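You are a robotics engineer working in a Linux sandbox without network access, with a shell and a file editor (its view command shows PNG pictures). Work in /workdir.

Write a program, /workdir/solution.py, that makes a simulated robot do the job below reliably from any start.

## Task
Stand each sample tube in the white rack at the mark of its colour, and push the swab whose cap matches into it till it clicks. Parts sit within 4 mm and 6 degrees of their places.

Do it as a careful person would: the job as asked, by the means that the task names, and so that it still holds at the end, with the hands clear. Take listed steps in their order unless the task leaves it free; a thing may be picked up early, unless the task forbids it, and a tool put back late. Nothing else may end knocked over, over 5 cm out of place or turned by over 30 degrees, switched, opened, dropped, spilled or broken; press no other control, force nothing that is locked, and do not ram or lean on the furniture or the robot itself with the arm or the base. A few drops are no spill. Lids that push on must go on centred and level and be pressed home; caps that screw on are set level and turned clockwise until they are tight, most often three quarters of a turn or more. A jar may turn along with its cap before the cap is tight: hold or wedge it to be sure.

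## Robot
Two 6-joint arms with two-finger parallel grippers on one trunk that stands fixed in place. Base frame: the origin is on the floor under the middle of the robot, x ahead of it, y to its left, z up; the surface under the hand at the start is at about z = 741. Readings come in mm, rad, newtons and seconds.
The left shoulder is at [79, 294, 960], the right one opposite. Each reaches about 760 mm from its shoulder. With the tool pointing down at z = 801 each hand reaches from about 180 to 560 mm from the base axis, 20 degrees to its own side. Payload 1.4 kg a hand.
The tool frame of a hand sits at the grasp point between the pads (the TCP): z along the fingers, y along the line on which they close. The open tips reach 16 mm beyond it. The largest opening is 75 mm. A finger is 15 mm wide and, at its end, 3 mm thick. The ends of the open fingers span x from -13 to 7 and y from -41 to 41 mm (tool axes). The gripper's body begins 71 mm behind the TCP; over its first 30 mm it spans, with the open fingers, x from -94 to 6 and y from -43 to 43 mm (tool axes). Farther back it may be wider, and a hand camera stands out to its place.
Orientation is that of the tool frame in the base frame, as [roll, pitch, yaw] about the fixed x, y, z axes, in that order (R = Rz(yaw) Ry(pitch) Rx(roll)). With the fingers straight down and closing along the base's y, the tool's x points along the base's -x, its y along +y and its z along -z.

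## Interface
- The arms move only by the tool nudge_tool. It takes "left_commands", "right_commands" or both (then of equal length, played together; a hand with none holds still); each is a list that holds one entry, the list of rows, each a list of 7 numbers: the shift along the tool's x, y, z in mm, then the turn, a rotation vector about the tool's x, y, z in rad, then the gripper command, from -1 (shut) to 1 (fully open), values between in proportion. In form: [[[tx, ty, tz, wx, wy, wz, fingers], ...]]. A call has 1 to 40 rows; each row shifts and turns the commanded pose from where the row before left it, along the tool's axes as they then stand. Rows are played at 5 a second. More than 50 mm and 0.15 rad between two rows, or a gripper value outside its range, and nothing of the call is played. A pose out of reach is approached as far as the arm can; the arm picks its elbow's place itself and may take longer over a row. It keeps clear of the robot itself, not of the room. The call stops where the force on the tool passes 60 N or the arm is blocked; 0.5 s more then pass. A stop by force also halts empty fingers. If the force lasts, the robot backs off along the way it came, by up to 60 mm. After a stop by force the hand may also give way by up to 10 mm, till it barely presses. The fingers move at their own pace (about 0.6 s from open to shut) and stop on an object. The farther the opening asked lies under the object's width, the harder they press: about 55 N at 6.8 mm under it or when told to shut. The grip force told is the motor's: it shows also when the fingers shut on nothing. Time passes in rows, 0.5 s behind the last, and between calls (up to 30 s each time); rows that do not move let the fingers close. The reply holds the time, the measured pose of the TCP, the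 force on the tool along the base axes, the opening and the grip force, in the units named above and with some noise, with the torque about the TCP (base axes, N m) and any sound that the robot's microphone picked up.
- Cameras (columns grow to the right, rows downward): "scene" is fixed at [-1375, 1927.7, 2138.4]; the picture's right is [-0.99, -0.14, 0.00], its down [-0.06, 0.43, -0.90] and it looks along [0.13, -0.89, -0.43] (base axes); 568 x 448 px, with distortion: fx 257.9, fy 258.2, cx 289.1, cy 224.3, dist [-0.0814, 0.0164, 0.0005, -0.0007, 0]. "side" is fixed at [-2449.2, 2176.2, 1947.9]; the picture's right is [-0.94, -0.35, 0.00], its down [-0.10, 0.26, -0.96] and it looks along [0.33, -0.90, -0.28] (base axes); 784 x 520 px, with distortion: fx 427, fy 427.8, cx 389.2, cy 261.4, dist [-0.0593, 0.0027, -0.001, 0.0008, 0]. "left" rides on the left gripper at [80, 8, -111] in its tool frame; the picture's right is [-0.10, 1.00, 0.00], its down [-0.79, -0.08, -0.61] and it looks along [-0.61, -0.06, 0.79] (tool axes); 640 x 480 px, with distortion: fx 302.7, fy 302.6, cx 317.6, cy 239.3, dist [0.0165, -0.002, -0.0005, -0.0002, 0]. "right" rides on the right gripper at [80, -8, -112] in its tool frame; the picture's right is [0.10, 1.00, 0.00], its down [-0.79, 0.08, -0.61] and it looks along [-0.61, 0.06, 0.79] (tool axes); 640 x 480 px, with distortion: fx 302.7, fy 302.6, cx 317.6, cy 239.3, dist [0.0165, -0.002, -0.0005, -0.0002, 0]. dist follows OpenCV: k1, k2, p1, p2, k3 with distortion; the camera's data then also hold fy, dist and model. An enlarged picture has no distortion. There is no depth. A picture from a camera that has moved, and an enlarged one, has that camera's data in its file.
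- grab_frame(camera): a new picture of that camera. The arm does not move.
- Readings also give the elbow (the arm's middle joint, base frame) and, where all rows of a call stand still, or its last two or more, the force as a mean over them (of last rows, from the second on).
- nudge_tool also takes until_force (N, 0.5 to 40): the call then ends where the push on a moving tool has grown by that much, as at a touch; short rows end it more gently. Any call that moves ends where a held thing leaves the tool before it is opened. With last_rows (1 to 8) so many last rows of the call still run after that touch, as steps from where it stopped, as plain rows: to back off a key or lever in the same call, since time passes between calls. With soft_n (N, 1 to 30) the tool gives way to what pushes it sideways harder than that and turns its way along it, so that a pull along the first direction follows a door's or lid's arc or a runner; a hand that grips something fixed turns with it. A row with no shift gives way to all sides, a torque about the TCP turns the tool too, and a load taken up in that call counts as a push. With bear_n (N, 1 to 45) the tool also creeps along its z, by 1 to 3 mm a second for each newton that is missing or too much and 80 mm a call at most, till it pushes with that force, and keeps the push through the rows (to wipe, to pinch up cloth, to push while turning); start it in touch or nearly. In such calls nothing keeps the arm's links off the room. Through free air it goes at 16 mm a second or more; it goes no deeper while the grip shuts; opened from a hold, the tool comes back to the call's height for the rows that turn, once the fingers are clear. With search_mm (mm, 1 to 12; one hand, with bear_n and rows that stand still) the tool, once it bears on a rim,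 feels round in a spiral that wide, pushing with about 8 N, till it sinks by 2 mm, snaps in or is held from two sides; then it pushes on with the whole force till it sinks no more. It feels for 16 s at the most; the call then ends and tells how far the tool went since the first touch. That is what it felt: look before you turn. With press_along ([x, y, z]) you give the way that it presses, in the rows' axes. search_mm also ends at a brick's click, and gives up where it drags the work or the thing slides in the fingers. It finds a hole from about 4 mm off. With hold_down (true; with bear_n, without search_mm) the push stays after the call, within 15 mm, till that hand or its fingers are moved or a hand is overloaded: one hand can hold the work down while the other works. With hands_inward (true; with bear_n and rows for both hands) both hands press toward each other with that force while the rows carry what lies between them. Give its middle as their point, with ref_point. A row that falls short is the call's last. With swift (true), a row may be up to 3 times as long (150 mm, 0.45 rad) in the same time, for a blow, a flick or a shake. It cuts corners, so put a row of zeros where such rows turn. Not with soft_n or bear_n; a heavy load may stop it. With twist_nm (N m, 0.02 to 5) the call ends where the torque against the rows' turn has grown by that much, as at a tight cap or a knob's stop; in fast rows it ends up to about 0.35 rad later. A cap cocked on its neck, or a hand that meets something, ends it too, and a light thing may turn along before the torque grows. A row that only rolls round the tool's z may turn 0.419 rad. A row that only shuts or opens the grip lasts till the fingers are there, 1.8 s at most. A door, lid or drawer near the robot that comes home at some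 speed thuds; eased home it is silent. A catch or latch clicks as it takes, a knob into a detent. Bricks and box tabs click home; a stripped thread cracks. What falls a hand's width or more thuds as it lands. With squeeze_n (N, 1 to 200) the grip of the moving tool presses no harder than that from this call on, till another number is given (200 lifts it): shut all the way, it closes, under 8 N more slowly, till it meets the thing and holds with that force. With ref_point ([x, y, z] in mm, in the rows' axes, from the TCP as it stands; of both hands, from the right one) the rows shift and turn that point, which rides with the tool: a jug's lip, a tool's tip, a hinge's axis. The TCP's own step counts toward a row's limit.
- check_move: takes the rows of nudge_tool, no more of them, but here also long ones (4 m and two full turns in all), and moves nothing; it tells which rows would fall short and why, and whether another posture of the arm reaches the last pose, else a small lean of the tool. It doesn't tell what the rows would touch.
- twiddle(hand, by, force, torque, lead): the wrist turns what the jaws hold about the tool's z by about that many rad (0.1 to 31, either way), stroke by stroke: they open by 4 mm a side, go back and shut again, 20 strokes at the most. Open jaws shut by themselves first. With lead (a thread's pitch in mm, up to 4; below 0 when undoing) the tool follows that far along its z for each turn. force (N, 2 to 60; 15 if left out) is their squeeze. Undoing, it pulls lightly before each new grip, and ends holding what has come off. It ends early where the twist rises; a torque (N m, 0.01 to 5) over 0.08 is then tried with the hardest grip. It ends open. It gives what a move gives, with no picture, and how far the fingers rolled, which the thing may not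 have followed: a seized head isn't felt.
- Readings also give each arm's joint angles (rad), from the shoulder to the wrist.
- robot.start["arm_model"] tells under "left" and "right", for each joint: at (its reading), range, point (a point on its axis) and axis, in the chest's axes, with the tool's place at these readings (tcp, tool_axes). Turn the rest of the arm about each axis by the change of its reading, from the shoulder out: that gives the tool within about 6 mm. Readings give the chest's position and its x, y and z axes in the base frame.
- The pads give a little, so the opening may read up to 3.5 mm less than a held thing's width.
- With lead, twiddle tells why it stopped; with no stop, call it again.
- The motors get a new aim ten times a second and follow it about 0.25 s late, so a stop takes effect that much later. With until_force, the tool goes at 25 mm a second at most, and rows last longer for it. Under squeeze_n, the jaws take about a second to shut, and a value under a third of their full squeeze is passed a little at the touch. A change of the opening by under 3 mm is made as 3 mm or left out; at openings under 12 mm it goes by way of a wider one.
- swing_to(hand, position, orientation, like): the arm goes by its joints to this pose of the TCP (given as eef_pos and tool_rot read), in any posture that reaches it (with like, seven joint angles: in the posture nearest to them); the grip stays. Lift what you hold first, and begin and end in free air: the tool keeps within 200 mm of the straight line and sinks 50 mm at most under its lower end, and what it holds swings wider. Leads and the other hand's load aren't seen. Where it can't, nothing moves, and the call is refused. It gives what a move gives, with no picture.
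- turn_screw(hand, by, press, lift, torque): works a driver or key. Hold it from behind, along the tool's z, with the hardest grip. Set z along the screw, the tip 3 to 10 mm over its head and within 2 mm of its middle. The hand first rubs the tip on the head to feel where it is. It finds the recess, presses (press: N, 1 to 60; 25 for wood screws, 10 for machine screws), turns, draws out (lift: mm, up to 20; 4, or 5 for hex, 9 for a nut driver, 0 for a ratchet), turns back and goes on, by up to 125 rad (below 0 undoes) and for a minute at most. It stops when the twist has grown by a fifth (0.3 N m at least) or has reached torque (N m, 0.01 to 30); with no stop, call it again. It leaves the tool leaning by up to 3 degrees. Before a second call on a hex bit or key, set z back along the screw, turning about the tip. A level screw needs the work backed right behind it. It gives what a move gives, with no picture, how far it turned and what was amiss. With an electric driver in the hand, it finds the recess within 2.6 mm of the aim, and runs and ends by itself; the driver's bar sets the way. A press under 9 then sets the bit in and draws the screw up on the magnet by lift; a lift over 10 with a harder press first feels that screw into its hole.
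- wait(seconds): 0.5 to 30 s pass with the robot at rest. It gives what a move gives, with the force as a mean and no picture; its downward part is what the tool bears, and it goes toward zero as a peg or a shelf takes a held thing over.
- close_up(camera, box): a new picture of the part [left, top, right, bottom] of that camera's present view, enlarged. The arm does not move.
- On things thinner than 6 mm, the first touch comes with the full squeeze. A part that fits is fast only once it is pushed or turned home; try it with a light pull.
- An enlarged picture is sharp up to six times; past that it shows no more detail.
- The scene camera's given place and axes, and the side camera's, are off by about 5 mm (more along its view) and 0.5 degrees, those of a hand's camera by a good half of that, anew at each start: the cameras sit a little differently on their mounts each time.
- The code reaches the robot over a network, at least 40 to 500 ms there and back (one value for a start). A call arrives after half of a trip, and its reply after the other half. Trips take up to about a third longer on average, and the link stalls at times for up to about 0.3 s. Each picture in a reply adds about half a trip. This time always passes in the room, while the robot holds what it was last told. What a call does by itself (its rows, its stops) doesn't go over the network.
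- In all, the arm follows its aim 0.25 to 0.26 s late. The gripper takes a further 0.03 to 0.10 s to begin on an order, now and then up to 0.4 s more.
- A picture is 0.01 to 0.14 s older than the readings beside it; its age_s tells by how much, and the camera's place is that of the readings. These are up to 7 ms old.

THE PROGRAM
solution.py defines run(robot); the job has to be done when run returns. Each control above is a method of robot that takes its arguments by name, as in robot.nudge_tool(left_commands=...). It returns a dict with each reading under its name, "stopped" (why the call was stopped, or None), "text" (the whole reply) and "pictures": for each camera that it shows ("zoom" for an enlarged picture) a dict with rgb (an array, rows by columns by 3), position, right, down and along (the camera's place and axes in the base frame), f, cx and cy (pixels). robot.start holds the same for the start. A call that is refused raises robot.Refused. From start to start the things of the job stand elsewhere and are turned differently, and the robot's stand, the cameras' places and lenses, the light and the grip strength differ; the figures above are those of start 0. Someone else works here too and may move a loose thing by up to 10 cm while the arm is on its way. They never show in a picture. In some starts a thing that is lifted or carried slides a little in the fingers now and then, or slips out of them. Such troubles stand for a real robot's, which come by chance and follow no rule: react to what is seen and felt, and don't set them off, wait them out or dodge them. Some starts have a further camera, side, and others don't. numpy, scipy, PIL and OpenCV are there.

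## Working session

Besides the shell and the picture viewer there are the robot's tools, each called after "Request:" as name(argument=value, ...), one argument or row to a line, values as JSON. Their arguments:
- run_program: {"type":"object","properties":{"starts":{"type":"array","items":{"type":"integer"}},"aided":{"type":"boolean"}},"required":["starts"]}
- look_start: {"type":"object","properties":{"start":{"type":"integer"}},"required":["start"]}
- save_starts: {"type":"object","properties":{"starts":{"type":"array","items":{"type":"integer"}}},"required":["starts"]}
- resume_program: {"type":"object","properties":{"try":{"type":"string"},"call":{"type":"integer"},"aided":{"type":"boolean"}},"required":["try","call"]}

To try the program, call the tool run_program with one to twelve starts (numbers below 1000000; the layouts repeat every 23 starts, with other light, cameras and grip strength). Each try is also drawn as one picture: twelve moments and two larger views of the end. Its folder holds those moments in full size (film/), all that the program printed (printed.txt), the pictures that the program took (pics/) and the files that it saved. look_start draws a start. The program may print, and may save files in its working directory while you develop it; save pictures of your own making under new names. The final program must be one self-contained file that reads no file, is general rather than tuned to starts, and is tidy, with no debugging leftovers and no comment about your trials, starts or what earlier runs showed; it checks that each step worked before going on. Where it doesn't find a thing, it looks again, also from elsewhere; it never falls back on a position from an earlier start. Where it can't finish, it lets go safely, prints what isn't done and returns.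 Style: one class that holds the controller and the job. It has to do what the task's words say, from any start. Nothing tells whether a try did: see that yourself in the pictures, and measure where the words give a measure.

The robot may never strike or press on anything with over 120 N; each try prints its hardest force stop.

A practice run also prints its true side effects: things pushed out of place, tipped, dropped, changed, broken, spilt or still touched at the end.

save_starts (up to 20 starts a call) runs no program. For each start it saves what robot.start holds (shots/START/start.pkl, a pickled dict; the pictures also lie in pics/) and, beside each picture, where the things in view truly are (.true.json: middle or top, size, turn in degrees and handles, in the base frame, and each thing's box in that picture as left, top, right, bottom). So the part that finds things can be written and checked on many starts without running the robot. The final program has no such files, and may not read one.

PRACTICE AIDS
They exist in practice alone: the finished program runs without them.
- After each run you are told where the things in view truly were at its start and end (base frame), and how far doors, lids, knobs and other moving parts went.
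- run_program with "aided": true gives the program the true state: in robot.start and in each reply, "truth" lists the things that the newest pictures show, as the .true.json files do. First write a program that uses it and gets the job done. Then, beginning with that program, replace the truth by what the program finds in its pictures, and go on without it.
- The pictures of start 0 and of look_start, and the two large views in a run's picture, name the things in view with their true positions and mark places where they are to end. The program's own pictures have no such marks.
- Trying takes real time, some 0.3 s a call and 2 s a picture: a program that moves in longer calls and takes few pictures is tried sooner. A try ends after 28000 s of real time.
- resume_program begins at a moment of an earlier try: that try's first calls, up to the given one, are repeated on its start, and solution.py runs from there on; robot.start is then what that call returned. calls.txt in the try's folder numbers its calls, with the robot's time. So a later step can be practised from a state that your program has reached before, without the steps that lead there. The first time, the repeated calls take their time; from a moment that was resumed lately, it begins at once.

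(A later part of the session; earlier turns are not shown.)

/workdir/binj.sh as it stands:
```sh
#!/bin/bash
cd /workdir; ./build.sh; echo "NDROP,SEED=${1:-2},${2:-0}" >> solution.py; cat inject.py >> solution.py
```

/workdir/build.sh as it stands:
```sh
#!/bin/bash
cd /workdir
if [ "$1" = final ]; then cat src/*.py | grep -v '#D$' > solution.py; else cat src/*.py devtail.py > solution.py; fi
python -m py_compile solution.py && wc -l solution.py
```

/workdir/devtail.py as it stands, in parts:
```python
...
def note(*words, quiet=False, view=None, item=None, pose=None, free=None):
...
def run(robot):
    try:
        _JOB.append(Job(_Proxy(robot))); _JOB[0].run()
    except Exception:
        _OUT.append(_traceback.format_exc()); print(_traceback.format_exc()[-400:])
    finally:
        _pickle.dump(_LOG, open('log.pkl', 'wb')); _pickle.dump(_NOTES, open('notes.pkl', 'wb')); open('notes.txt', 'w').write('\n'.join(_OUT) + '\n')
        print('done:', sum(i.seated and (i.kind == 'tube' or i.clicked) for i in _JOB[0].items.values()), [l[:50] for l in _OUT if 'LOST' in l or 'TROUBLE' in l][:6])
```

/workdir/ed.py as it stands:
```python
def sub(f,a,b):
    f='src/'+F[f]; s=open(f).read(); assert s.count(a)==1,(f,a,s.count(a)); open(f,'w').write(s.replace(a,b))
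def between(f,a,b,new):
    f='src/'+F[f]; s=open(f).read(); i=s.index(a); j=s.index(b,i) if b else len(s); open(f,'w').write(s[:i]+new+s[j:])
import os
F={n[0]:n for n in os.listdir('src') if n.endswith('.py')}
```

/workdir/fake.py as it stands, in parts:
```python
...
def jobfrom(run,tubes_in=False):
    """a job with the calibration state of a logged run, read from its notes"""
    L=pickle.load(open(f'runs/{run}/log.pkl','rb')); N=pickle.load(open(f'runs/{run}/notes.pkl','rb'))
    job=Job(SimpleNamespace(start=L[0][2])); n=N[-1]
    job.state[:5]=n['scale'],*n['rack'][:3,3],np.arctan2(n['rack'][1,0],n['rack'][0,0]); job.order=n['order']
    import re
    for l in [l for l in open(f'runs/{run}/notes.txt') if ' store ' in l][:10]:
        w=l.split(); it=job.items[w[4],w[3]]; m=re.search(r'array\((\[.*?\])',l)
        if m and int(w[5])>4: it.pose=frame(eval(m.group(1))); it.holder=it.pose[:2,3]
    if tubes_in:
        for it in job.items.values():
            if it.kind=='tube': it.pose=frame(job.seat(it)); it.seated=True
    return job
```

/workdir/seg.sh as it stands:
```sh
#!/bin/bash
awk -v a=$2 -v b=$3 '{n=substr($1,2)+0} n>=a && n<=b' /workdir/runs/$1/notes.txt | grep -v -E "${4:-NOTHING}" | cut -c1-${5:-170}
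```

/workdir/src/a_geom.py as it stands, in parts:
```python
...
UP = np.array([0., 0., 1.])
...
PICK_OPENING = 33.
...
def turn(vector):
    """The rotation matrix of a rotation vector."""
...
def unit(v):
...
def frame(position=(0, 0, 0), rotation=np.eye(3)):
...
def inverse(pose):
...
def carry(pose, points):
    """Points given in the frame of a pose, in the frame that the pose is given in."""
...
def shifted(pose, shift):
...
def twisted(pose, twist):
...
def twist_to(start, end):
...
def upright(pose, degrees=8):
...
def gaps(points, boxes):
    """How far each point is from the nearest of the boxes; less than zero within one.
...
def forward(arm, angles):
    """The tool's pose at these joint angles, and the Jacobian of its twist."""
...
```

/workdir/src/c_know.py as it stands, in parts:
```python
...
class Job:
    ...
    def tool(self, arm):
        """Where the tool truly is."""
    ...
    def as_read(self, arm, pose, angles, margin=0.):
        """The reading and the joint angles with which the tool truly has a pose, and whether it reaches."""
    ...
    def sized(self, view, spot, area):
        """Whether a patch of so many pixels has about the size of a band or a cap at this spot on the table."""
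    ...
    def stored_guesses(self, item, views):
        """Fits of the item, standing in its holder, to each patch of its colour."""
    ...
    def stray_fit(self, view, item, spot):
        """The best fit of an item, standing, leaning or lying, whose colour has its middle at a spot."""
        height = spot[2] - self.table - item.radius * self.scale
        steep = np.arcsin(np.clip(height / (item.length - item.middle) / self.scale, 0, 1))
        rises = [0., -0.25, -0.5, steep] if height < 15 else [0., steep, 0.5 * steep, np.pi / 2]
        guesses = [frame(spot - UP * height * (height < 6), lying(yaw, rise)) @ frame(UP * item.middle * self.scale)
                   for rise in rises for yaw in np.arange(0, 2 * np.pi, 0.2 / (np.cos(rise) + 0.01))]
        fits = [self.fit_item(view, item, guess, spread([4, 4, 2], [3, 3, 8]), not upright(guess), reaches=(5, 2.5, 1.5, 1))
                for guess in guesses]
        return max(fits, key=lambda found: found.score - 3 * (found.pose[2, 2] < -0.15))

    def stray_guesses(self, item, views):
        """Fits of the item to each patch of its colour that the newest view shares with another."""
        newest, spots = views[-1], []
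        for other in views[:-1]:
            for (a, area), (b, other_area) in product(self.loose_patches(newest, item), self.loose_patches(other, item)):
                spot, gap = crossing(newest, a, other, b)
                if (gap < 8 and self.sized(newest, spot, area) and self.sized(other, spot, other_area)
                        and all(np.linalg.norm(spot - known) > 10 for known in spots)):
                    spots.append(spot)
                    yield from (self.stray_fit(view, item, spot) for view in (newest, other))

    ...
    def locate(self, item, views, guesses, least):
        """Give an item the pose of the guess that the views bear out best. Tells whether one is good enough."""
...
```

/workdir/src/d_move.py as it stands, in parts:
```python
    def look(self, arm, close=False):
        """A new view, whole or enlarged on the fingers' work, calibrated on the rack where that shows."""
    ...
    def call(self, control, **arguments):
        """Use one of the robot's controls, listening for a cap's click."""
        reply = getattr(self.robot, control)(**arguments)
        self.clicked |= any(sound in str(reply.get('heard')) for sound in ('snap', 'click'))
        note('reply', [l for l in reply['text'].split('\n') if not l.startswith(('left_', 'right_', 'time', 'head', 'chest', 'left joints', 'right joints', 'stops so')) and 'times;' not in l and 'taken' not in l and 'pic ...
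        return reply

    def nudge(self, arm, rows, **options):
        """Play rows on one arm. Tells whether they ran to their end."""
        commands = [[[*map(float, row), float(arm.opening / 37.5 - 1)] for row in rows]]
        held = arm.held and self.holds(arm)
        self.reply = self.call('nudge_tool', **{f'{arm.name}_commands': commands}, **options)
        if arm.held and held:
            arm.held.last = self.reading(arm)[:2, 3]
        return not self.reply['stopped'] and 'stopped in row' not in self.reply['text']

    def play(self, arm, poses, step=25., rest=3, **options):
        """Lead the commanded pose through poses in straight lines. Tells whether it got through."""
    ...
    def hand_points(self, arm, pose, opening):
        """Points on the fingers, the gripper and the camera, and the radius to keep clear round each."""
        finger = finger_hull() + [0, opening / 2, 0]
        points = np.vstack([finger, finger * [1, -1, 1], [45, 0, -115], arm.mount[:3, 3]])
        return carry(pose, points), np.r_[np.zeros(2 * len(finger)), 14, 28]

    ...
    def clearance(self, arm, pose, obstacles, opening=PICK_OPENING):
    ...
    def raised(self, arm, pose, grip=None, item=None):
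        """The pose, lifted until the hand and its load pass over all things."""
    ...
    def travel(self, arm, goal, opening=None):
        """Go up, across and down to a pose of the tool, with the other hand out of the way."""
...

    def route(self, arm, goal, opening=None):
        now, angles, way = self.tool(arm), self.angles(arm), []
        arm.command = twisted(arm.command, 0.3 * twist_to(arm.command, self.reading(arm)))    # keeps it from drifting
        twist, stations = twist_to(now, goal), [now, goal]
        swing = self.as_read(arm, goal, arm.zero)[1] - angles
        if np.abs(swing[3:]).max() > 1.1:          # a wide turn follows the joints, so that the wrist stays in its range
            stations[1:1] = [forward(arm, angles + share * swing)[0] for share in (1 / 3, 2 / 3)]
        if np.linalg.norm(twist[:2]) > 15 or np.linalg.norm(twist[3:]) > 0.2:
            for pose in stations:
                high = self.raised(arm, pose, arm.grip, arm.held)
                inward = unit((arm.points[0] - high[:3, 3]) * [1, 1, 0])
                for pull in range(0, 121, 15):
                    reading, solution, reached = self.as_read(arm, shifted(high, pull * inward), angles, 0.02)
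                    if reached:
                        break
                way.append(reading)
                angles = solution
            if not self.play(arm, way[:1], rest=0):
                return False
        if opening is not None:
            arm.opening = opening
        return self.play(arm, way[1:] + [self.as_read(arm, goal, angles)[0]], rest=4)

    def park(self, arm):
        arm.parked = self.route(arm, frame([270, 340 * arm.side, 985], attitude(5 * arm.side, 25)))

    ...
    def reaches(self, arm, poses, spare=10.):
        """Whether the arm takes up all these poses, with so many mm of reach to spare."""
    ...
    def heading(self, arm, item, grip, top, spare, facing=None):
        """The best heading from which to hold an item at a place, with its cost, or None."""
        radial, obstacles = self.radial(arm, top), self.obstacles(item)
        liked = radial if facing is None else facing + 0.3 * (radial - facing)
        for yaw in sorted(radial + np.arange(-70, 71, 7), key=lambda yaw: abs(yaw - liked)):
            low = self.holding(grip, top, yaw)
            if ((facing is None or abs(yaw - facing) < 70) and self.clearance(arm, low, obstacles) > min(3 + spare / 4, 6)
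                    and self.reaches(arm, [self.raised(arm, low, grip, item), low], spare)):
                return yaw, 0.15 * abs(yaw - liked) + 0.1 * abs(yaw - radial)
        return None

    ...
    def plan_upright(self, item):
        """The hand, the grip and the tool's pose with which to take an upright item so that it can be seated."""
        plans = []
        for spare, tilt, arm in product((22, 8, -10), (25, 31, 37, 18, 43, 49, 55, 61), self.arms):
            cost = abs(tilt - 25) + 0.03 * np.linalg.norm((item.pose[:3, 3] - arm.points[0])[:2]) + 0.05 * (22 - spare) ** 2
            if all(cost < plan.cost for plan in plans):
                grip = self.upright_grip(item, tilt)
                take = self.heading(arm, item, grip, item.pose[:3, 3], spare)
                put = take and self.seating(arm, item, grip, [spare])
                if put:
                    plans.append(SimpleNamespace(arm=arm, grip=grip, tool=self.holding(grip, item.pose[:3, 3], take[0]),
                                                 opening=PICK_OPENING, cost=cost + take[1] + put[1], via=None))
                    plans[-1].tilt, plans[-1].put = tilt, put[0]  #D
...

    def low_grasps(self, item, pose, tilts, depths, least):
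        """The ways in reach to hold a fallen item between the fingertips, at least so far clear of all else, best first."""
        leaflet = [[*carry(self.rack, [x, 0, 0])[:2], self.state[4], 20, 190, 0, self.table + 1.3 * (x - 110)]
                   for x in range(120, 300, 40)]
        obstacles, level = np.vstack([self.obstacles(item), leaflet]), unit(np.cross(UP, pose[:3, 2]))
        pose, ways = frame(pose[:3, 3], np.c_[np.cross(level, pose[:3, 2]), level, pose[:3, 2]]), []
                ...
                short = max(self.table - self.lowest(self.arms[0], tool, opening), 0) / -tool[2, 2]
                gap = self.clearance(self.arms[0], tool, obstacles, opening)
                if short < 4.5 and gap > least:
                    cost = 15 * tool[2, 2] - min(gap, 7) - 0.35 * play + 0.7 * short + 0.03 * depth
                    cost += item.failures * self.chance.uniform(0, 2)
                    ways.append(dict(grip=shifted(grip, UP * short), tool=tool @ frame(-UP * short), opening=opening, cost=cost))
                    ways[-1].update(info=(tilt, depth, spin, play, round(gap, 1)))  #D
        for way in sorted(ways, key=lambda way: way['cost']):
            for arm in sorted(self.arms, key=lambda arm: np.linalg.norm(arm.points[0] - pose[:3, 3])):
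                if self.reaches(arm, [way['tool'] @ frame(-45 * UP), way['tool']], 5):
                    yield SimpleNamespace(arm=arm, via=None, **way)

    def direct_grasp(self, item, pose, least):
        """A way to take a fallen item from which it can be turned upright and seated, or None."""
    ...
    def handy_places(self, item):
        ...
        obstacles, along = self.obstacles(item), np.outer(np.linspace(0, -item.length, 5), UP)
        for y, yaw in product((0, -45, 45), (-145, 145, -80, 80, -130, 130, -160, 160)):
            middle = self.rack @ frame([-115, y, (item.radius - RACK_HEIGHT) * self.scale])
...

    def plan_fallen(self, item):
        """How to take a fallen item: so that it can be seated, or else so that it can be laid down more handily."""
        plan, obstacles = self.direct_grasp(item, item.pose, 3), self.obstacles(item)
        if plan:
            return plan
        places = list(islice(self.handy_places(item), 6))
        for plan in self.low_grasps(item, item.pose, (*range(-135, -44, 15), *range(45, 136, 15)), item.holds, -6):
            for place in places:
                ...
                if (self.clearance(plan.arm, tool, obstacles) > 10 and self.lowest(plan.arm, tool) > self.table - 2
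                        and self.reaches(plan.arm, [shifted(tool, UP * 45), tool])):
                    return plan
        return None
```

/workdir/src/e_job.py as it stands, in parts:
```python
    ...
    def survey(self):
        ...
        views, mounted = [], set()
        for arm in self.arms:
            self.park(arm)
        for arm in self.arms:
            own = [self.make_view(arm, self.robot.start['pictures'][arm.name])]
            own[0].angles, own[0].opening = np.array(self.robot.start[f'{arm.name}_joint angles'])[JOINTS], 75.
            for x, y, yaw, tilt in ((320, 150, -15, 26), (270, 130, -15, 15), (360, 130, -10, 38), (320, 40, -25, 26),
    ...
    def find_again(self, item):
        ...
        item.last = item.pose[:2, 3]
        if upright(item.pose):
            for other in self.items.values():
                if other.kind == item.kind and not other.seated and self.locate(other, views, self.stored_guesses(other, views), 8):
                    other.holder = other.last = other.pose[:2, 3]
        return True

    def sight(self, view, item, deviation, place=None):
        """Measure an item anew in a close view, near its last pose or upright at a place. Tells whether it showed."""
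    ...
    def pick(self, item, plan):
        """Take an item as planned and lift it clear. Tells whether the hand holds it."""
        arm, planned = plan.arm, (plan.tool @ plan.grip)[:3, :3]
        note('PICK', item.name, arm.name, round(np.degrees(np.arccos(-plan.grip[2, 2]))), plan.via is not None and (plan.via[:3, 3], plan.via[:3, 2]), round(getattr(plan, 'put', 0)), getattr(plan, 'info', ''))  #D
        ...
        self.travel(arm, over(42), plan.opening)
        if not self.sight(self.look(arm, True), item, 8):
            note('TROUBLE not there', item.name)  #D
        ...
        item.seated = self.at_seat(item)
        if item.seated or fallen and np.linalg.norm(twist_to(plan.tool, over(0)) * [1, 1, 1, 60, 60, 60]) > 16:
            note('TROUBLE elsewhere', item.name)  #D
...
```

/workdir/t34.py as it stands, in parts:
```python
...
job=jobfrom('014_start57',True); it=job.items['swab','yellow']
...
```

View /workdir/tmp/s.png

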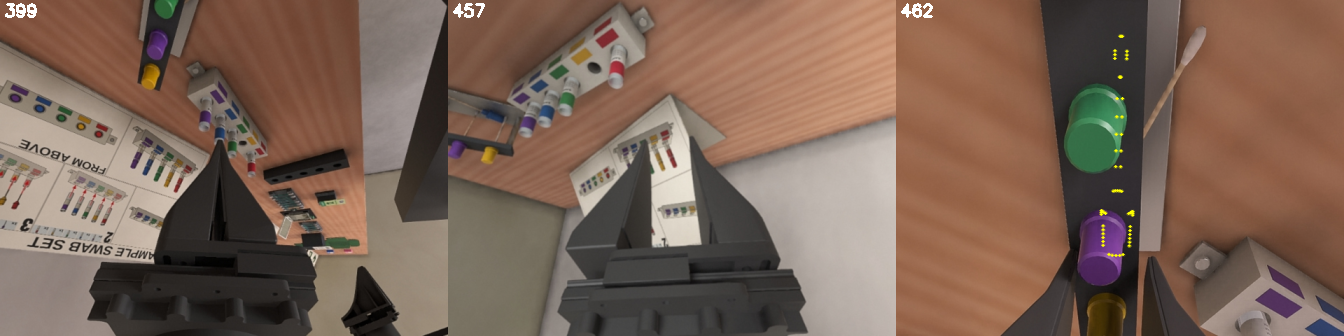

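```bash
cd /workdir && python - <<'E'
from ed import *
sub('d',"""        return not self.reply['stopped'] and 'stopped in row' not in self.reply['text']""",
"""        return not (self.reply['stopped'] or any(words in self.reply['text'] for words in ('stopped in row', 'out of reach')))""")
sub('d',"""        points = np.vstack([finger, finger * [1, -1, 1], [45, 0, -115], arm.mount[:3, 3]])
        return carry(pose, points), np.r_[np.zeros(2 * len(finger)), 14, 28]""",
"""        points = np.vstack([finger, finger * [1, -1, 1], [-44, 0, -120], [-44, 0, -175], [45, 0, -115], arm.mount[:3, 3]])
        return carry(pose, points), np.r_[np.zeros(2 * len(finger)), 36, 48, 14, 28]""")
between('d',"    def route(","    def park(",'''    def way(self, arm, goal):
        """The readings through which the tool goes up, across and down to a pose."""
        now, angles, readings = self.tool(arm), self.angles(arm), []
        twist, swing = twist_to(now, goal), self.as_read(arm, goal, arm.zero)[1] - angles
        stations = [now, goal] if np.linalg.norm(twist[:2]) > 15 or np.linalg.norm(twist[3:]) > 0.2 else []
        if stations and np.abs(swing[3:]).max() > 1.1:      # a wide turn follows the joints, to keep the wrist in its range
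            stations[1:1] = [forward(arm, angles + share * swing)[0] for share in (1 / 3, 2 / 3)]
        for pose in stations:
            high = self.raised(arm, pose, arm.grip, arm.held)
            inward = unit((arm.points[0] - high[:3, 3]) * [1, 1, 0])
            for pull in range(0, 121, 15):
                reading, solution, reached = self.as_read(arm, shifted(high, pull * inward), angles, 0.03)
                if reached:
                    break
            readings.append(reading)
            angles = solution
        return readings + [self.as_read(arm, goal, angles)[0]]

    def route(self, arm, goal, opening=None):
        arm.command = twisted(arm.command, 0.3 * twist_to(arm.command, self.reading(arm)))    # keeps it from drifting
        way = self.way(arm, goal)
        if len(way) > 1 and not self.play(arm, [way.pop(0)], rest=0) and 'out of reach' not in self.reply['text']:
            return False
        if opening is not None:
            arm.opening = opening
        return self.play(arm, way, rest=4)

    def unhindered(self, arm, goal):
        """Whether the arm would get to a pose without meeting the robot's body or the parked other arm."""
        track, other = [arm.command] + self.way(arm, goal), self.arms[arm is self.arms[0]]
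        rows = [[*map(float, (twist_to(a, b).reshape(2, 3) @ a[:3, :3]).ravel()), 0.] for a, b in zip(track, track[1:])]
        verdict = self.call('check_move', **{f'{arm.name}_commands': [rows]})['text']
        return not ("robot's body" in verdict or 'other arm' in verdict and other.parked)

''')
sub('d',"frame([270, 340 * arm.side, 985]","frame([270, 370 * arm.side, 985]")
sub('d',"""                    and self.reaches(arm, [self.raised(arm, low, grip, item), low], spare)):""",
"""                    and self.reaches(arm, [self.raised(arm, low, grip, item), low], spare) and self.unhindered(arm, low)):""")
sub('d',"""                if self.reaches(arm, [way['tool'] @ frame(-45 * UP), way['tool']], 5):""",
"""                if self.reaches(arm, [way['tool'] @ frame(-45 * UP), way['tool']]) and self.unhindered(arm, way['tool'] @ frame(-50 * UP)):""")
sub('d',"""                        and self.reaches(plan.arm, [shifted(tool, UP * 45), tool])):""",
"""                        and self.reaches(plan.arm, [shifted(tool, UP * 45), tool]) and self.unhindered(plan.arm, tool)):""")
sub('d',"""        leaflet = [[*carry(self.rack, [x, 0, 0])[:2], self.state[4], 20, 190, 0, self.table + 1.3 * (x - 110)]
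                   for x in range(120, 300, 40)]
""","""        foot = max(80, *carry(inverse(self.rack) @ pose, [[0, 0, 0], [0, 0, -item.length]])[:, 0])      # of the leaning leaflet
        leaflet = [[*carry(self.rack, [foot + x + 20, 0, 0])[:2], self.state[4], 20, 250, 0, self.table + 1.4 * x]
                   for x in range(20, 160, 20)]
""")
sub('d',"""                gap = self.clearance(self.arms[0], tool, obstacles, opening)
""","""                gap = min(self.clearance(self.arms[0], tool, obstacles, width) for width in (0, opening))
""")
sub('d',"item.holds, -6):","item.holds, -3):")
sub('d',"(-145, 145, -80, 80, -130, 130, -160, 160)):","(-80, 80, -90, 90, -70, 70, -125, 125, -145, 145)):")
sub('d',"for y, yaw in product((0, -45, 45), (-80,","for yaw, y in product((-80,")
sub('d',"-145, 145)):","-145, 145), (0, -45, 45)):")
sub('d',"""        plan, obstacles = self.direct_grasp(item, item.pose, 3), self.obstacles(item)
""","""        for arm in self.arms:
            if not arm.parked:
                self.park(arm)
        plan, obstacles = self.direct_grasp(item, item.pose, 6), self.obstacles(item)
""")
sub('d',"opening=opening, cost=cost))","opening=opening,\n                                     depth=depth * self.scale, cost=cost))")
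sub('d',"opening=PICK_OPENING, cost=cost + take[1]","opening=PICK_OPENING, depth=0., cost=cost + take[1]")
between('e',"        arm, planned = plan.arm,","        if not self.sight(self.look(arm, True), item, 8):",'''        arm, fallen, across = plan.arm, not upright(item.pose), plan.tool[:3, 1]
        back = -plan.tool[:3, 2] if fallen else UP
        note('PICK', item.name, arm.name, round(np.degrees(np.arccos(-plan.grip[2, 2]))), plan.via is not None and (plan.via[:3, 3], plan.via[:3, 2]), round(getattr(plan, 'put', 0)), getattr(plan, 'info', ''))  #D

        def over(height):
            """The planned pose of the tool, drawn back so far, made to suit the item as it was last seen."""
            axis = item.pose[:3, 2]
            rotation = turn(np.cross(unit(axis - across * (axis @ across)), axis)) @ plan.tool[:3, :3]
            return frame(carry(item.pose, -UP * plan.depth) + back * height - rotation @ carry(plan.grip, -UP * plan.depth), rotation)

        if not self.travel(arm, over(42), plan.opening) and np.linalg.norm((self.tool(arm) - over(42))[:3, 3]) > 20:
            note('TROUBLE travel', item.name)  #D
            return False
''')
sub('e',"* [1, 1, 1, 60, 60, 60]) > 16:","* [1, 1, 1, 60, 60, 60]) > 18:")
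sub('e',"""        if upright(item.pose):
            for other in self.items.values():
                if other.kind == item.kind and not other.seated and self.locate(other, views, self.stored_guesses(other, views), 8):
                    other.holder = other.last = other.pose[:2, 3]
""","""        stored = upright(item.pose) and abs(item.pose[2, 3] - self.table - item.stored * self.scale) < 8
        if stored and gaps(item.pose[None, :3, 3] * [1, 1, 0], self.obstacles()[:1])[0] > 0:
            for other in self.items.values():
                if other.kind == item.kind and not other.seated and (
                        other is item or self.locate(other, views, self.stored_guesses(other, views), 8)):
                    other.holder = other.last = other.pose[:2, 3]
""")
sub('c',"""                if (gap < 8 and self.sized(newest, spot, area) and self.sized(other, spot, other_area)
""","""                borne = spot[2] < self.table + 25 or gaps(spot[None], self.obstacles())[0] < 50
                if (gap < 8 and borne and self.sized(newest, spot, area) and self.sized(other, spot, other_area)
""")
sub('c',"gaps(spot[None], self.obstacles())[0] < 50","gaps(spot[None] * [1, 1, 0], self.obstacles())[0] < 45")
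sub('c',"found.score - 3 * (found.pose[2, 2] < -0.15))","found.score - 6 * (0.15 < abs(found.pose[2, 2]) < 0.98))")
sub('d',"and 'times;' not in l","and 'times;' not in l and 'every row' not in l and 'would fall' not in l")
s=open('fake.py').read()
s=s.replace("job=Job(SimpleNamespace(start=L[0][2]));","job=Job(SimpleNamespace(start=L[0][2],check_move=lambda **k:dict(text=''))); job.arms[0].parked=job.arms[1].parked=True;")
open('fake.py','w').write(s)
E
./binj.sh; python t34.py; ./seg.sh 017_start72 44 82 "settle [1-3]" 150;  ./seg.sh 017_start72 416 431 "settle [1-3]" 150; ./seg.sh 017_start77 212 224 "settle [1-3]" 150
```

```text
1300 solution.py
4.202654123306274 ('right', (-90, 8, 195, 7, np.float64(3.6)), array([[ -0.58,  -0.81,   0.  ],
       [287.27, -46.96, 746.29]]))
77 35 NONE[[-0.9, 0.5], [49.2, -94.1]] V-90:9 V-90:6 V105:9 V105:9 D53:9 D63:8 V90:0 D53:9 D58:7 NONE[[-1.0, 0.1], [52.4, -174.7]] V-45:-2 V-90:9 V-90:9
72 66 V-90:9 V-90:9 NONE[[-0.0, 1.0], [59.2, -128.4]] NONE[[-0.3, 1.0], [52.6, -49.2]] V105:8 V-90:9 V105:3 NONE[[-0.3, 0.9], [40.1, -241.6]] V-75:9 V-90:9 V-90:6 V-90:8 V90:9 V-105:9
78 16 V105:1 V120:8 V-90:9 D53:9 V-90:9 V105:7 V135:5 V120:9 D53:9 V-90:9 V90:9 V-90:9 D53:9 V-90:9
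74 41 V-105:-2 D53:9 V-90:7 V90:9 V105:-3 V90:9 D53:7 V90:9 V105:1 D53:9 V-90:9 D53:9 NONE[[-0.1, 1.0], [37.3, -40.4]] V105:9
[44 83s] store blue tube 32 (array([483.72,  62.93, 751.24]), array([ 0.98, -0.19,  0.06])) 2
[44 83s] PICK blue tube left 105 (array([ 431.01, -119.23,  742.88]), array([ 0.73, -0.68,  0.  ])) 0 (105, 45, 0, 13, np.float64(12.1))
[49 101s] sight blue tube 42 0.68 [-6.54 11.33 -9.57] [477.18  74.27 741.67] [ 43.89 -10.44]
[49 101s] TROUBLE elsewhere blue tube
[49 101s] PICK blue tube left 120 (array([ 403.59, -130.34,  742.88]), array([-0.05, -1.  ,  0.  ])) 0 (120, 30, 345, 13, np.float64(7.1))
[52 112s] sight blue tube 60 0.97 [3.32 3.22 3.21] [480.51  77.49 744.87] [57.03 -5.52]
[52 112s] TROUBLE elsewhere blue tube
[52 112s] PICK blue tube left 105 (array([ 428.55, -117.22,  744.17]), array([ 0.74, -0.67,  0.  ])) 0 (105, 45, 0, 13, np.float64(7.5))
[55 122s] sight blue tube 46 0.74 [-0.29  0.4   0.76] [480.22  77.89 745.63] [57.07 -5.12]
[55 122s] settle 0 [  5.19   0.11 -12.1 ] [0.52 0.01 0.97]
[57 125s] sight blue tube 43 0.69 [-0.16 -0.21  0.07] [480.06  77.68 745.7 ] [57.06 -5.15]
[57 125s] settle 0 [  3.4   -1.59 -12.75] [-0.48 -0.09 -0.13]
[60 129s] sight blue tube 31 0.56 [ 0.64 -0.17 -0.57] [480.7   77.51 745.13] [57.08 -4.99]
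[60 129s] settle 0 [ 2.82 -1.14 -2.16] [-0.52 -0.56 -0.15]
[65 141s] settle 0 [-0.33 -0.06  0.  ] [-0.16  0.33 -0.69]
[68 149s] PICK blue tube right 53 False 0 (53, 13, 15, 13, np.float64(5.2))
[73 162s] sight blue tube 62 1.0 [-11.3   -0.4   -4.57] [ 417.9  -117.46  742.63] [ 43.32 -37.49]
[73 162s] settle 0 [ -7.95   9.04 -47.55] [ 0.04 -3.82  1.47]
[74 162s] reply ['stopped in row 4 (right hand): the force on the tool passed its limit at 71 N (the readings are from after the stop); the commanded 
[75 164s] sight blue tube 55 0.89 [6.96 1.6  1.4 ] [ 424.86 -115.86  744.03] [ 43.35 -37.46]
[75 164s] settle 0 [-10.73  19.65 -64.98] [-0.57 -1.71  1.72]
[76 164s] reply ['stopped in row 7 (right hand): the force on the tool passed its limit at 71 N (the readings are from after the stop); the commanded 
[77 166s] reply ["stopped in row 4 (right hand): the force on the tool changed by as much as was asked; the commanded pose now lies on the row's line,
[78 167s] sight blue tube 55 0.89 [ 0.19 -0.01  0.73] [ 425.05 -115.87  744.76] [ 43.29 -37.51]
[78 167s] TROUBLE at grasp blue tube True [ 14.47 -27.99  68.65]
[79 170s] PICK blue tube right 58 False 0 (58, 13, 0, 13, np.float64(14.9))
[82 174s] sight blue tube 61 0.98 [0.28 1.1  3.63] [ 425.33 -114.77  748.38] [ 43.55 -37.23]
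[82 174s] settle 0 [ 0.56  5.07 -6.83] [-0.38 -0.24 -0.09]
[416 770s] PICK yellow swab right 53 False 0 (53, 8, 0, 13, np.float64(6.0))
[420 782s] sight yellow swab 51 0.96 [-3.09 -2.09  1.51] [ 411.79 -100.95  744.82] [-26.04  50.9 ]
[420 782s] settle 0 [  0.01  -6.83 -10.88] [-4.19 -2.23  0.25]
[424 787s] sight yellow swab 53 0.95 [-1.    1.66  0.12] [410.78 -99.29 744.95] [-26.01  50.96]
[424 787s] settle 0 [  3.3   -4.68 -12.56] [ 1.01  0.48 -0.35]
[428 794s] settle 4 [-0.6  -0.98 -0.7 ] [-1.17  1.48  0.59]
[429 794s] reply ["stopped in row 5 (right hand): the force on the tool changed by as much as was asked; the commanded pose now lies on the row's line
[430 796s] sight yellow swab 53 0.95 [-0.17 -1.7  -0.21] [ 410.61 -100.98  744.74] [-25.82  51.07]
[430 796s] TROUBLE at grasp yellow swab True [-1.02 10.48 14.67]
[431 798s] PICK yellow swab right 58 False 0 (58, 8, 0, 13, np.float64(8.9))
[212 469s] store blue swab 46 (array([438.76,  69.04, 749.61]), array([ 0.31, -0.95, -0.05])) 2
[212 469s] PICK blue swab right 58 False 0 (58, 8, 15, 7, np.float64(5.5))
[215 480s] sight blue swab 50 0.89 [ 1.92  0.77 -2.26] [440.68  69.81 747.35] [ 18.4  -54.07]
[215 480s] settle 0 [  1.78  10.12 -11.75] [2.6  1.04 1.05]
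[218 485s] sight blue swab 49 0.88 [ 0.08  0.03 -0.47] [440.76  69.84 746.87] [ 18.36 -54.07]
[218 485s] settle 0 [  0.88   9.28 -11.36] [ 0.44  0.32 -0.03]
[222 492s] reply ["stopped in row 5 (right hand): the force on the tool changed by as much as was asked; the commanded pose now lies on the row's line
[223 494s] sight blue swab 46 0.84 [ 0.09  0.05 -0.92] [440.85  69.88 745.96] [ 18.44 -53.99]
[223 494s] TROUBLE at grasp blue swab True [ 1.53 -5.63  7.3 ]
[224 497s] PICK blue swab left 90 (array([391.58,   7.54, 750.94]), array([-0.78, -0.63,  0.  ])) 0 (90, 8, 0, 13, np.float64(18.4))
```

```bash
cd /workdir && sed -i "s/\[l\[:50\] for l in _OUT if 'LOST' in l or 'TROUBLE' in l\]\[:6\]/'troubles', sum('TROUBLE' in l for l in _OUT), 'lost', sum('LOST' in l for l in _OUT)/" devtail.py && ./binj.sh 2 1
```

```text
1300 solution.py
```

Request:
run_program(
  starts=[73,75,78,80,92,93],
)

```text
start 73: the program ran to its end; ended at 1065 s after 591 calls; force stops 0; side effects: none; picture: runs/019_start73/film.png
truly, at the start (base frame, mm): red banded tube middle [480.0, 308.0, 799.0], turned -73.0 degrees; yellow banded tube middle [358.0, 271.0, 799.0], turned -73.0 degrees; green banded tube middle [521.0, 321.0, 799.0], turned -73.0 degrees; blue banded tube middle [399.0, 283.0, 799.0], turned -73.0 degrees; purple banded tube middle [440.0, 296.0, 799.0], turned -73.0 degrees; red capped swab middle [482.0, -190.0, 808.0], turned -76.0 degrees; yellow capped swab middle [606.0, -161.0, 808.0], turned -76.0 degrees; green capped swab middle [523.0, -180.0, 808.0], turned -76.0 degrees; blue capped swab middle [441.0, -200.0, 808.0], turned -76.0 degrees; purple capped swab middle [565.0, -171.0, 808.0], turned -76.0 degrees; label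 card middle [334.0, 546.0, 779.0], turned -84.0 degrees; label block middle [349.0, 548.0, 763.0], turned -84.0 degrees; oil stained swab middle [479.0, 523.0, 764.0], turned 6.0 degrees; teal swab middle [482.0, 499.0, 764.0], turned 6.0 degrees; teal swab middle [477.0, 546.0, 764.0], turned 6.0 degrees; teal swab middle [484.0, 475.0, 764.0], turned 6.0 degrees
truly, at the end (base frame, mm): red banded tube middle [487.0, 162.0, 800.0], turned -79.0 degrees; yellow banded tube middle [492.0, 116.0, 800.0], turned -69.0 degrees; green banded tube middle [496.0, 70.0, 800.0], turned -83.0 degrees; blue banded tube middle [502.0, 26.0, 800.0], turned 179.0 degrees; purple banded tube middle [506.0, -20.0, 800.0], turned -78.0 degrees; red capped swab middle [487.0, 162.0, 820.0], turned -66.0 degrees; yellow capped swab middle [492.0, 116.0, 820.0], turned -58.0 degrees; green capped swab middle [496.0, 71.0, 820.0], turned -73.0 degrees; blue capped swab middle [502.0, 26.0, 820.0], turned -173.0 degrees; purple capped swab middle [506.0, -20.0, 820.0], turned -125.0 degrees; label card middle [334.0, 546.0, 779.0], turned -84.0 degrees; grey tube block middle [442.0, 296.0, 764.0], turned -73.0 degrees; label block middle [349.0, 548.0, 763.0], turned -84.0 degrees; teal swab middle [484.0, 475.0, 764.0], turned 6.0 degrees; teal swab middle [482.0, 499.0, 764.0], turned 6.0 degrees; oil stained swab middle [479.0, 523.0, 764.0], turned 6.0 degrees
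done: 10 troubles 5 lost 4

start 75: the program ran to its end; ended at 849 s after 555 calls; force stops 0; side effects: none; picture: runs/019_start75/film.png
truly, at the start (base frame, mm): red banded tube middle [503.0, 201.0, 783.0], turned -112.0 degrees; yellow banded tube middle [386.0, 249.0, 783.0], turned -112.0 degrees; green banded tube middle [542.0, 185.0, 783.0], turned -112.0 degrees; blue banded tube middle [425.0, 233.0, 783.0], turned -112.0 degrees; purple banded tube middle [464.0, 217.0, 783.0], turned -112.0 degrees; blue capped swab middle [438.0, -170.0, 792.0], turned -108.0 degrees; label card middle [335.0, 466.0, 763.0], turned -84.0 degrees; label block middle [350.0, 467.0, 748.0], turned -84.0 degrees; teal swab middle [475.0, 491.0, 748.0], turned 6.0 degrees; teal swab middle [473.0, 518.0, 748.0], turned 6.0 degrees; teal swab middle [478.0, 465.0, 748.0], turned 6.0 degrees; teal swab middle [470.0, 544.0, 748.0], turned 6.0 degrees; oil stained swab middle [481.0, 439.0, 747.0], turned 6.0 degrees; swab rest middle [478.0, 465.0, 740.0], turned -84.0 degrees; teal swab middle [483.0, 413.0, 748.0], turned 6.0 degrees; teal swab middle [486.0, 387.0, 748.0], turned 6.0 degrees
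truly, at the end (base frame, mm): red banded tube middle [488.0, 79.0, 784.0], turned -98.0 degrees; yellow banded tube middle [492.0, 34.0, 784.0], turned -106.0 degrees; green banded tube middle [497.0, -10.0, 784.0], turned -108.0 degrees; blue banded tube middle [500.0, -55.0, 784.0], turned -8.0 degrees; purple banded tube middle [506.0, -100.0, 784.0], turned -150.0 degrees; red capped swab middle [487.0, 80.0, 804.0], turned -107.0 degrees; yellow capped swab middle [491.0, 34.0, 804.0], turned -101.0 degrees; green capped swab middle [497.0, -10.0, 804.0], turned 178.0 degrees; blue capped swab middle [500.0, -55.0, 804.0], turned 80.0 degrees; purple capped swab middle [505.0, -100.0, 804.0], turned -79.0 degrees; label card middle [335.0, 466.0, 763.0], turned -84.0 degrees; label block middle [350.0, 467.0, 748.0], turned -84.0 degrees; swab rest middle [478.0, 465.0, 740.0], turned -84.0 degrees; grey tube block middle [468.0, 216.0, 748.0], turned -113.0 degrees; swab stand middle [518.0, -197.0, 776.0], turned -108.0 degrees
done: 10 troubles 4 lost 4

start 78: the program ran to its end; ended at 813 s after 564 calls; force stops 0; side effects: none; picture: runs/019_start78/film.png
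truly, at the start (base frame, mm): red banded tube middle [390.0, 357.0, 783.0], turned -84.0 degrees; yellow banded tube middle [271.0, 345.0, 783.0], turned -84.0 degrees; green banded tube middle [430.0, 361.0, 783.0], turned -84.0 degrees; blue banded tube middle [311.0, 349.0, 783.0], turned -84.0 degrees; purple banded tube middle [350.0, 353.0, 783.0], turned -84.0 degrees; red capped swab middle [348.0, -91.0, 791.0], turned -79.0 degrees; yellow capped swab middle [466.0, -68.0, 791.0], turned -79.0 degrees; green capped swab middle [388.0, -84.0, 791.0], turned -79.0 degrees; blue capped swab middle [309.0, -99.0, 791.0], turned -79.0 degrees; purple capped swab middle [427.0, -76.0, 791.0], turned -79.0 degrees; grey tube block middle [350.0, 353.0, 749.0], turned -84.0 degrees; swab stand middle [388.0, -84.0, 776.0], turned -79.0 degrees; teal swab middle [398.0, 522.0, 751.0], turned 5.0 degrees; teal swab middle [396.0, 545.0, 751.0], turned 5.0 degrees; oil stained swab middle [394.0, 569.0, 750.0], turned 5.0 degrees; label card middle [250.0, 596.0, 765.0], turned -85.0 degrees
truly, at the end (base frame, mm): red banded tube middle [394.0, 202.0, 784.0], turned -111.0 degrees; yellow banded tube middle [398.0, 159.0, 784.0], turned -100.0 degrees; green banded tube middle [401.0, 116.0, 784.0], turned 102.0 degrees; blue banded tube middle [405.0, 73.0, 784.0], turned -100.0 degrees; purple banded tube middle [408.0, 30.0, 784.0], turned -100.0 degrees; red capped swab middle [394.0, 202.0, 803.0], turned -29.0 degrees; yellow capped swab middle [398.0, 159.0, 803.0], turned 73.0 degrees; green capped swab middle [401.0, 116.0, 803.0], turned -66.0 degrees; blue capped swab middle [405.0, 73.0, 803.0], turned -91.0 degrees; purple capped swab middle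 [408.0, 30.0, 803.0], turned -90.0 degrees; grey tube block middle [357.0, 355.0, 749.0], turned -84.0 degrees; label card middle [250.0, 596.0, 765.0], turned -85.0 degrees; teal swab middle [398.0, 522.0, 751.0], turned 5.0 degrees; teal swab middle [396.0, 545.0, 751.0], turned 5.0 degrees; label block middle [265.0, 597.0, 750.0], turned -85.0 degrees; oil stained swab middle [394.0, 569.0, 750.0], turned 5.0 degrees
done: 10 troubles 6 lost 4

start 80: the program ran to its end; ended at 787 s after 585 calls; force stops 0; side effects: none; picture: runs/019_start80/film.png
truly, at the start (base frame, mm): red banded tube middle [387.0, 232.0, 786.0], turned -84.0 degrees; yellow banded tube middle [271.0, 220.0, 786.0], turned -84.0 degrees; green banded tube middle [426.0, 236.0, 786.0], turned -84.0 degrees; blue banded tube middle [310.0, 224.0, 786.0], turned -84.0 degrees; purple banded tube middle [348.0, 228.0, 786.0], turned -84.0 degrees; red capped swab middle [331.0, -264.0, 793.0], turned -57.0 degrees; yellow capped swab middle [428.0, -200.0, 793.0], turned -57.0 degrees; green capped swab middle [363.0, -243.0, 793.0], turned -57.0 degrees; blue capped swab middle [298.0, -286.0, 793.0], turned -57.0 degrees; purple capped swab middle [396.0, -222.0, 793.0], turned -57.0 degrees; grey tube block middle [348.0, 228.0, 753.0], turned -84.0 degrees; teal swab middle [458.0, 377.0, 755.0], turned 0.0 degrees; swab stand middle [363.0, -243.0, 779.0], turned -57.0 degrees; teal swab middle [458.0, 404.0, 755.0], turned 0.0 degrees; oil stained swab middle [458.0, 430.0, 755.0], turned 0.0 degrees; label card middle [316.0, 472.0, 770.0], turned -90.0 degrees
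truly, at the end (base frame, mm): red banded tube middle [428.0, 66.0, 787.0], turned -81.0 degrees; yellow banded tube middle [428.0, 24.0, 786.0], turned -75.0 degrees; green banded tube middle [427.0, -18.0, 787.0], turned -87.0 degrees; blue banded tube middle [427.0, -60.0, 787.0], turned -66.0 degrees; purple banded tube middle [427.0, -101.0, 786.0], turned -83.0 degrees; red capped swab middle [428.0, 65.0, 805.0], turned 120.0 degrees; yellow capped swab middle [427.0, 24.0, 805.0], turned -57.0 degrees; green capped swab middle [427.0, -19.0, 805.0], turned -74.0 degrees; blue capped swab middle [427.0, -60.0, 805.0], turned -65.0 degrees; purple capped swab middle [427.0, -101.0, 805.0], turned 36.0 degrees; label card middle [316.0, 472.0, 770.0], turned -90.0 degrees; label block middle [331.0, 472.0, 754.0], turned -90.0 degrees; swab stand middle [364.0, -242.0, 779.0], turned -57.0 degrees; grey tube block middle [357.0, 225.0, 753.0], turned -84.0 degrees; swab rest middle [458.0, 457.0, 747.0], turned -90.0 degrees
done: 10 troubles 4 lost 4

start 92: the program ran to its end; ended at 1093 s after 578 calls; force stops 0; side effects: none; picture: runs/019_start92/film.png
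truly, at the start (base frame, mm): red banded tube middle [429.0, 282.0, 791.0], turned -127.0 degrees; yellow banded tube middle [328.0, 359.0, 791.0], turned -127.0 degrees; green banded tube middle [462.0, 256.0, 791.0], turned -127.0 degrees; blue banded tube middle [362.0, 334.0, 791.0], turned -127.0 degrees; purple banded tube middle [395.0, 308.0, 791.0], turned -127.0 degrees; red capped swab middle [362.0, -188.0, 800.0], turned -84.0 degrees; yellow capped swab middle [488.0, -176.0, 800.0], turned -84.0 degrees; green capped swab middle [404.0, -184.0, 800.0], turned -84.0 degrees; blue capped swab middle [320.0, -192.0, 800.0], turned -84.0 degrees; purple capped swab middle [446.0, -180.0, 800.0], turned -84.0 degrees; grey tube block middle [395.0, 308.0, 756.0], turned -127.0 degrees; swab stand middle [404.0, -184.0, 783.0], turned -84.0 degrees; teal swab middle [497.0, 455.0, 756.0], turned -5.0 degrees; sample swab leaflet middle [645.0, 119.0, 874.0], turned -85.0 degrees; teal swab middle [499.0, 480.0, 756.0], turned -5.0 degrees; label card middle [363.0, 558.0, 771.0], turned -95.0 degrees
truly, at the end (base frame, mm): red banded tube middle [441.0, 151.0, 792.0], turned -136.0 degrees; yellow banded tube middle [438.0, 105.0, 792.0], turned -153.0 degrees; green banded tube middle [434.0, 60.0, 792.0], turned -138.0 degrees; blue banded tube middle [430.0, 16.0, 792.0], turned 22.0 degrees; purple banded tube middle [427.0, -30.0, 792.0], turned -27.0 degrees; red capped swab middle [441.0, 151.0, 812.0], turned -31.0 degrees; yellow capped swab middle [438.0, 105.0, 812.0], turned -80.0 degrees; green capped swab middle [434.0, 60.0, 812.0], turned -88.0 degrees; blue capped swab middle [430.0, 16.0, 812.0], turned -95.0 degrees; purple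 capped swab middle [427.0, -31.0, 812.0], turned -85.0 degrees; grey tube block middle [399.0, 308.0, 756.0], turned -128.0 degrees; label card middle [363.0, 558.0, 771.0], turned -95.0 degrees; swab stand middle [404.0, -183.0, 783.0], turned -84.0 degrees; label block middle [378.0, 557.0, 756.0], turned -95.0 degrees; swab rest middle [503.0, 532.0, 748.0], turned -95.0 degrees; teal swab middle [509.0, 608.0, 756.0], turned -5.0 degrees
done: 10 troubles 5 lost 4

start 93: the program ran to its end; ended at 915 s after 566 calls; force stops 0; side effects: none; picture: runs/019_start93/film.png
truly, at the start (base frame, mm): red banded tube middle [444.0, 229.0, 782.0], turned -112.0 degrees; yellow banded tube middle [333.0, 275.0, 782.0], turned -112.0 degrees; green banded tube middle [482.0, 214.0, 782.0], turned -112.0 degrees; blue banded tube middle [370.0, 260.0, 782.0], turned -112.0 degrees; purple banded tube middle [407.0, 244.0, 782.0], turned -112.0 degrees; red capped swab middle [314.0, -187.0, 790.0], turned -95.0 degrees; yellow capped swab middle [434.0, -198.0, 790.0], turned -95.0 degrees; green capped swab middle [354.0, -190.0, 790.0], turned -95.0 degrees; blue capped swab middle [274.0, -183.0, 790.0], turned -95.0 degrees; purple capped swab middle [394.0, -194.0, 790.0], turned -95.0 degrees; label card middle [344.0, 475.0, 765.0], turned -94.0 degrees; label block middle [359.0, 474.0, 749.0], turned -94.0 degrees; swab stand middle [354.0, -190.0, 775.0], turned -95.0 degrees; teal swab middle [486.0, 474.0, 750.0], turned -4.0 degrees; teal swab middle [485.0, 451.0, 750.0], turned -4.0 degrees; teal swab middle [488.0, 498.0, 750.0], turned -4.0 degrees
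truly, at the end (base frame, mm): red banded tube middle [430.0, 65.0, 783.0], turned -112.0 degrees; yellow banded tube middle [427.0, 22.0, 783.0], turned -122.0 degrees; green banded tube middle [425.0, -21.0, 783.0], turned -118.0 degrees; blue banded tube middle [422.0, -65.0, 783.0], turned -114.0 degrees; purple banded tube middle [419.0, -107.0, 783.0], turned -125.0 degrees; red capped swab middle [430.0, 64.0, 802.0], turned -109.0 degrees; yellow capped swab middle [427.0, 22.0, 802.0], turned 169.0 degrees; green capped swab middle [425.0, -21.0, 801.0], turned -106.0 degrees; blue capped swab middle [422.0, -65.0, 801.0], turned -115.0 degrees; purple capped swab middle [465.0, -146.0, 742.0], turned 108.0 degrees; label card middle [344.0, 475.0, 765.0], turned -94.0 degrees; label block middle [359.0, 474.0, 749.0], turned -94.0 degrees; grey tube block middle [411.0, 244.0, 749.0], turned -113.0 degrees; swab stand middle [355.0, -190.0, 775.0], turned -95.0 degrees; swab rest middle [485.0, 451.0, 742.0], turned -94.0 degrees
Not done: the purple swab is not in its place.
done: 9 troubles 6 lost 5
```

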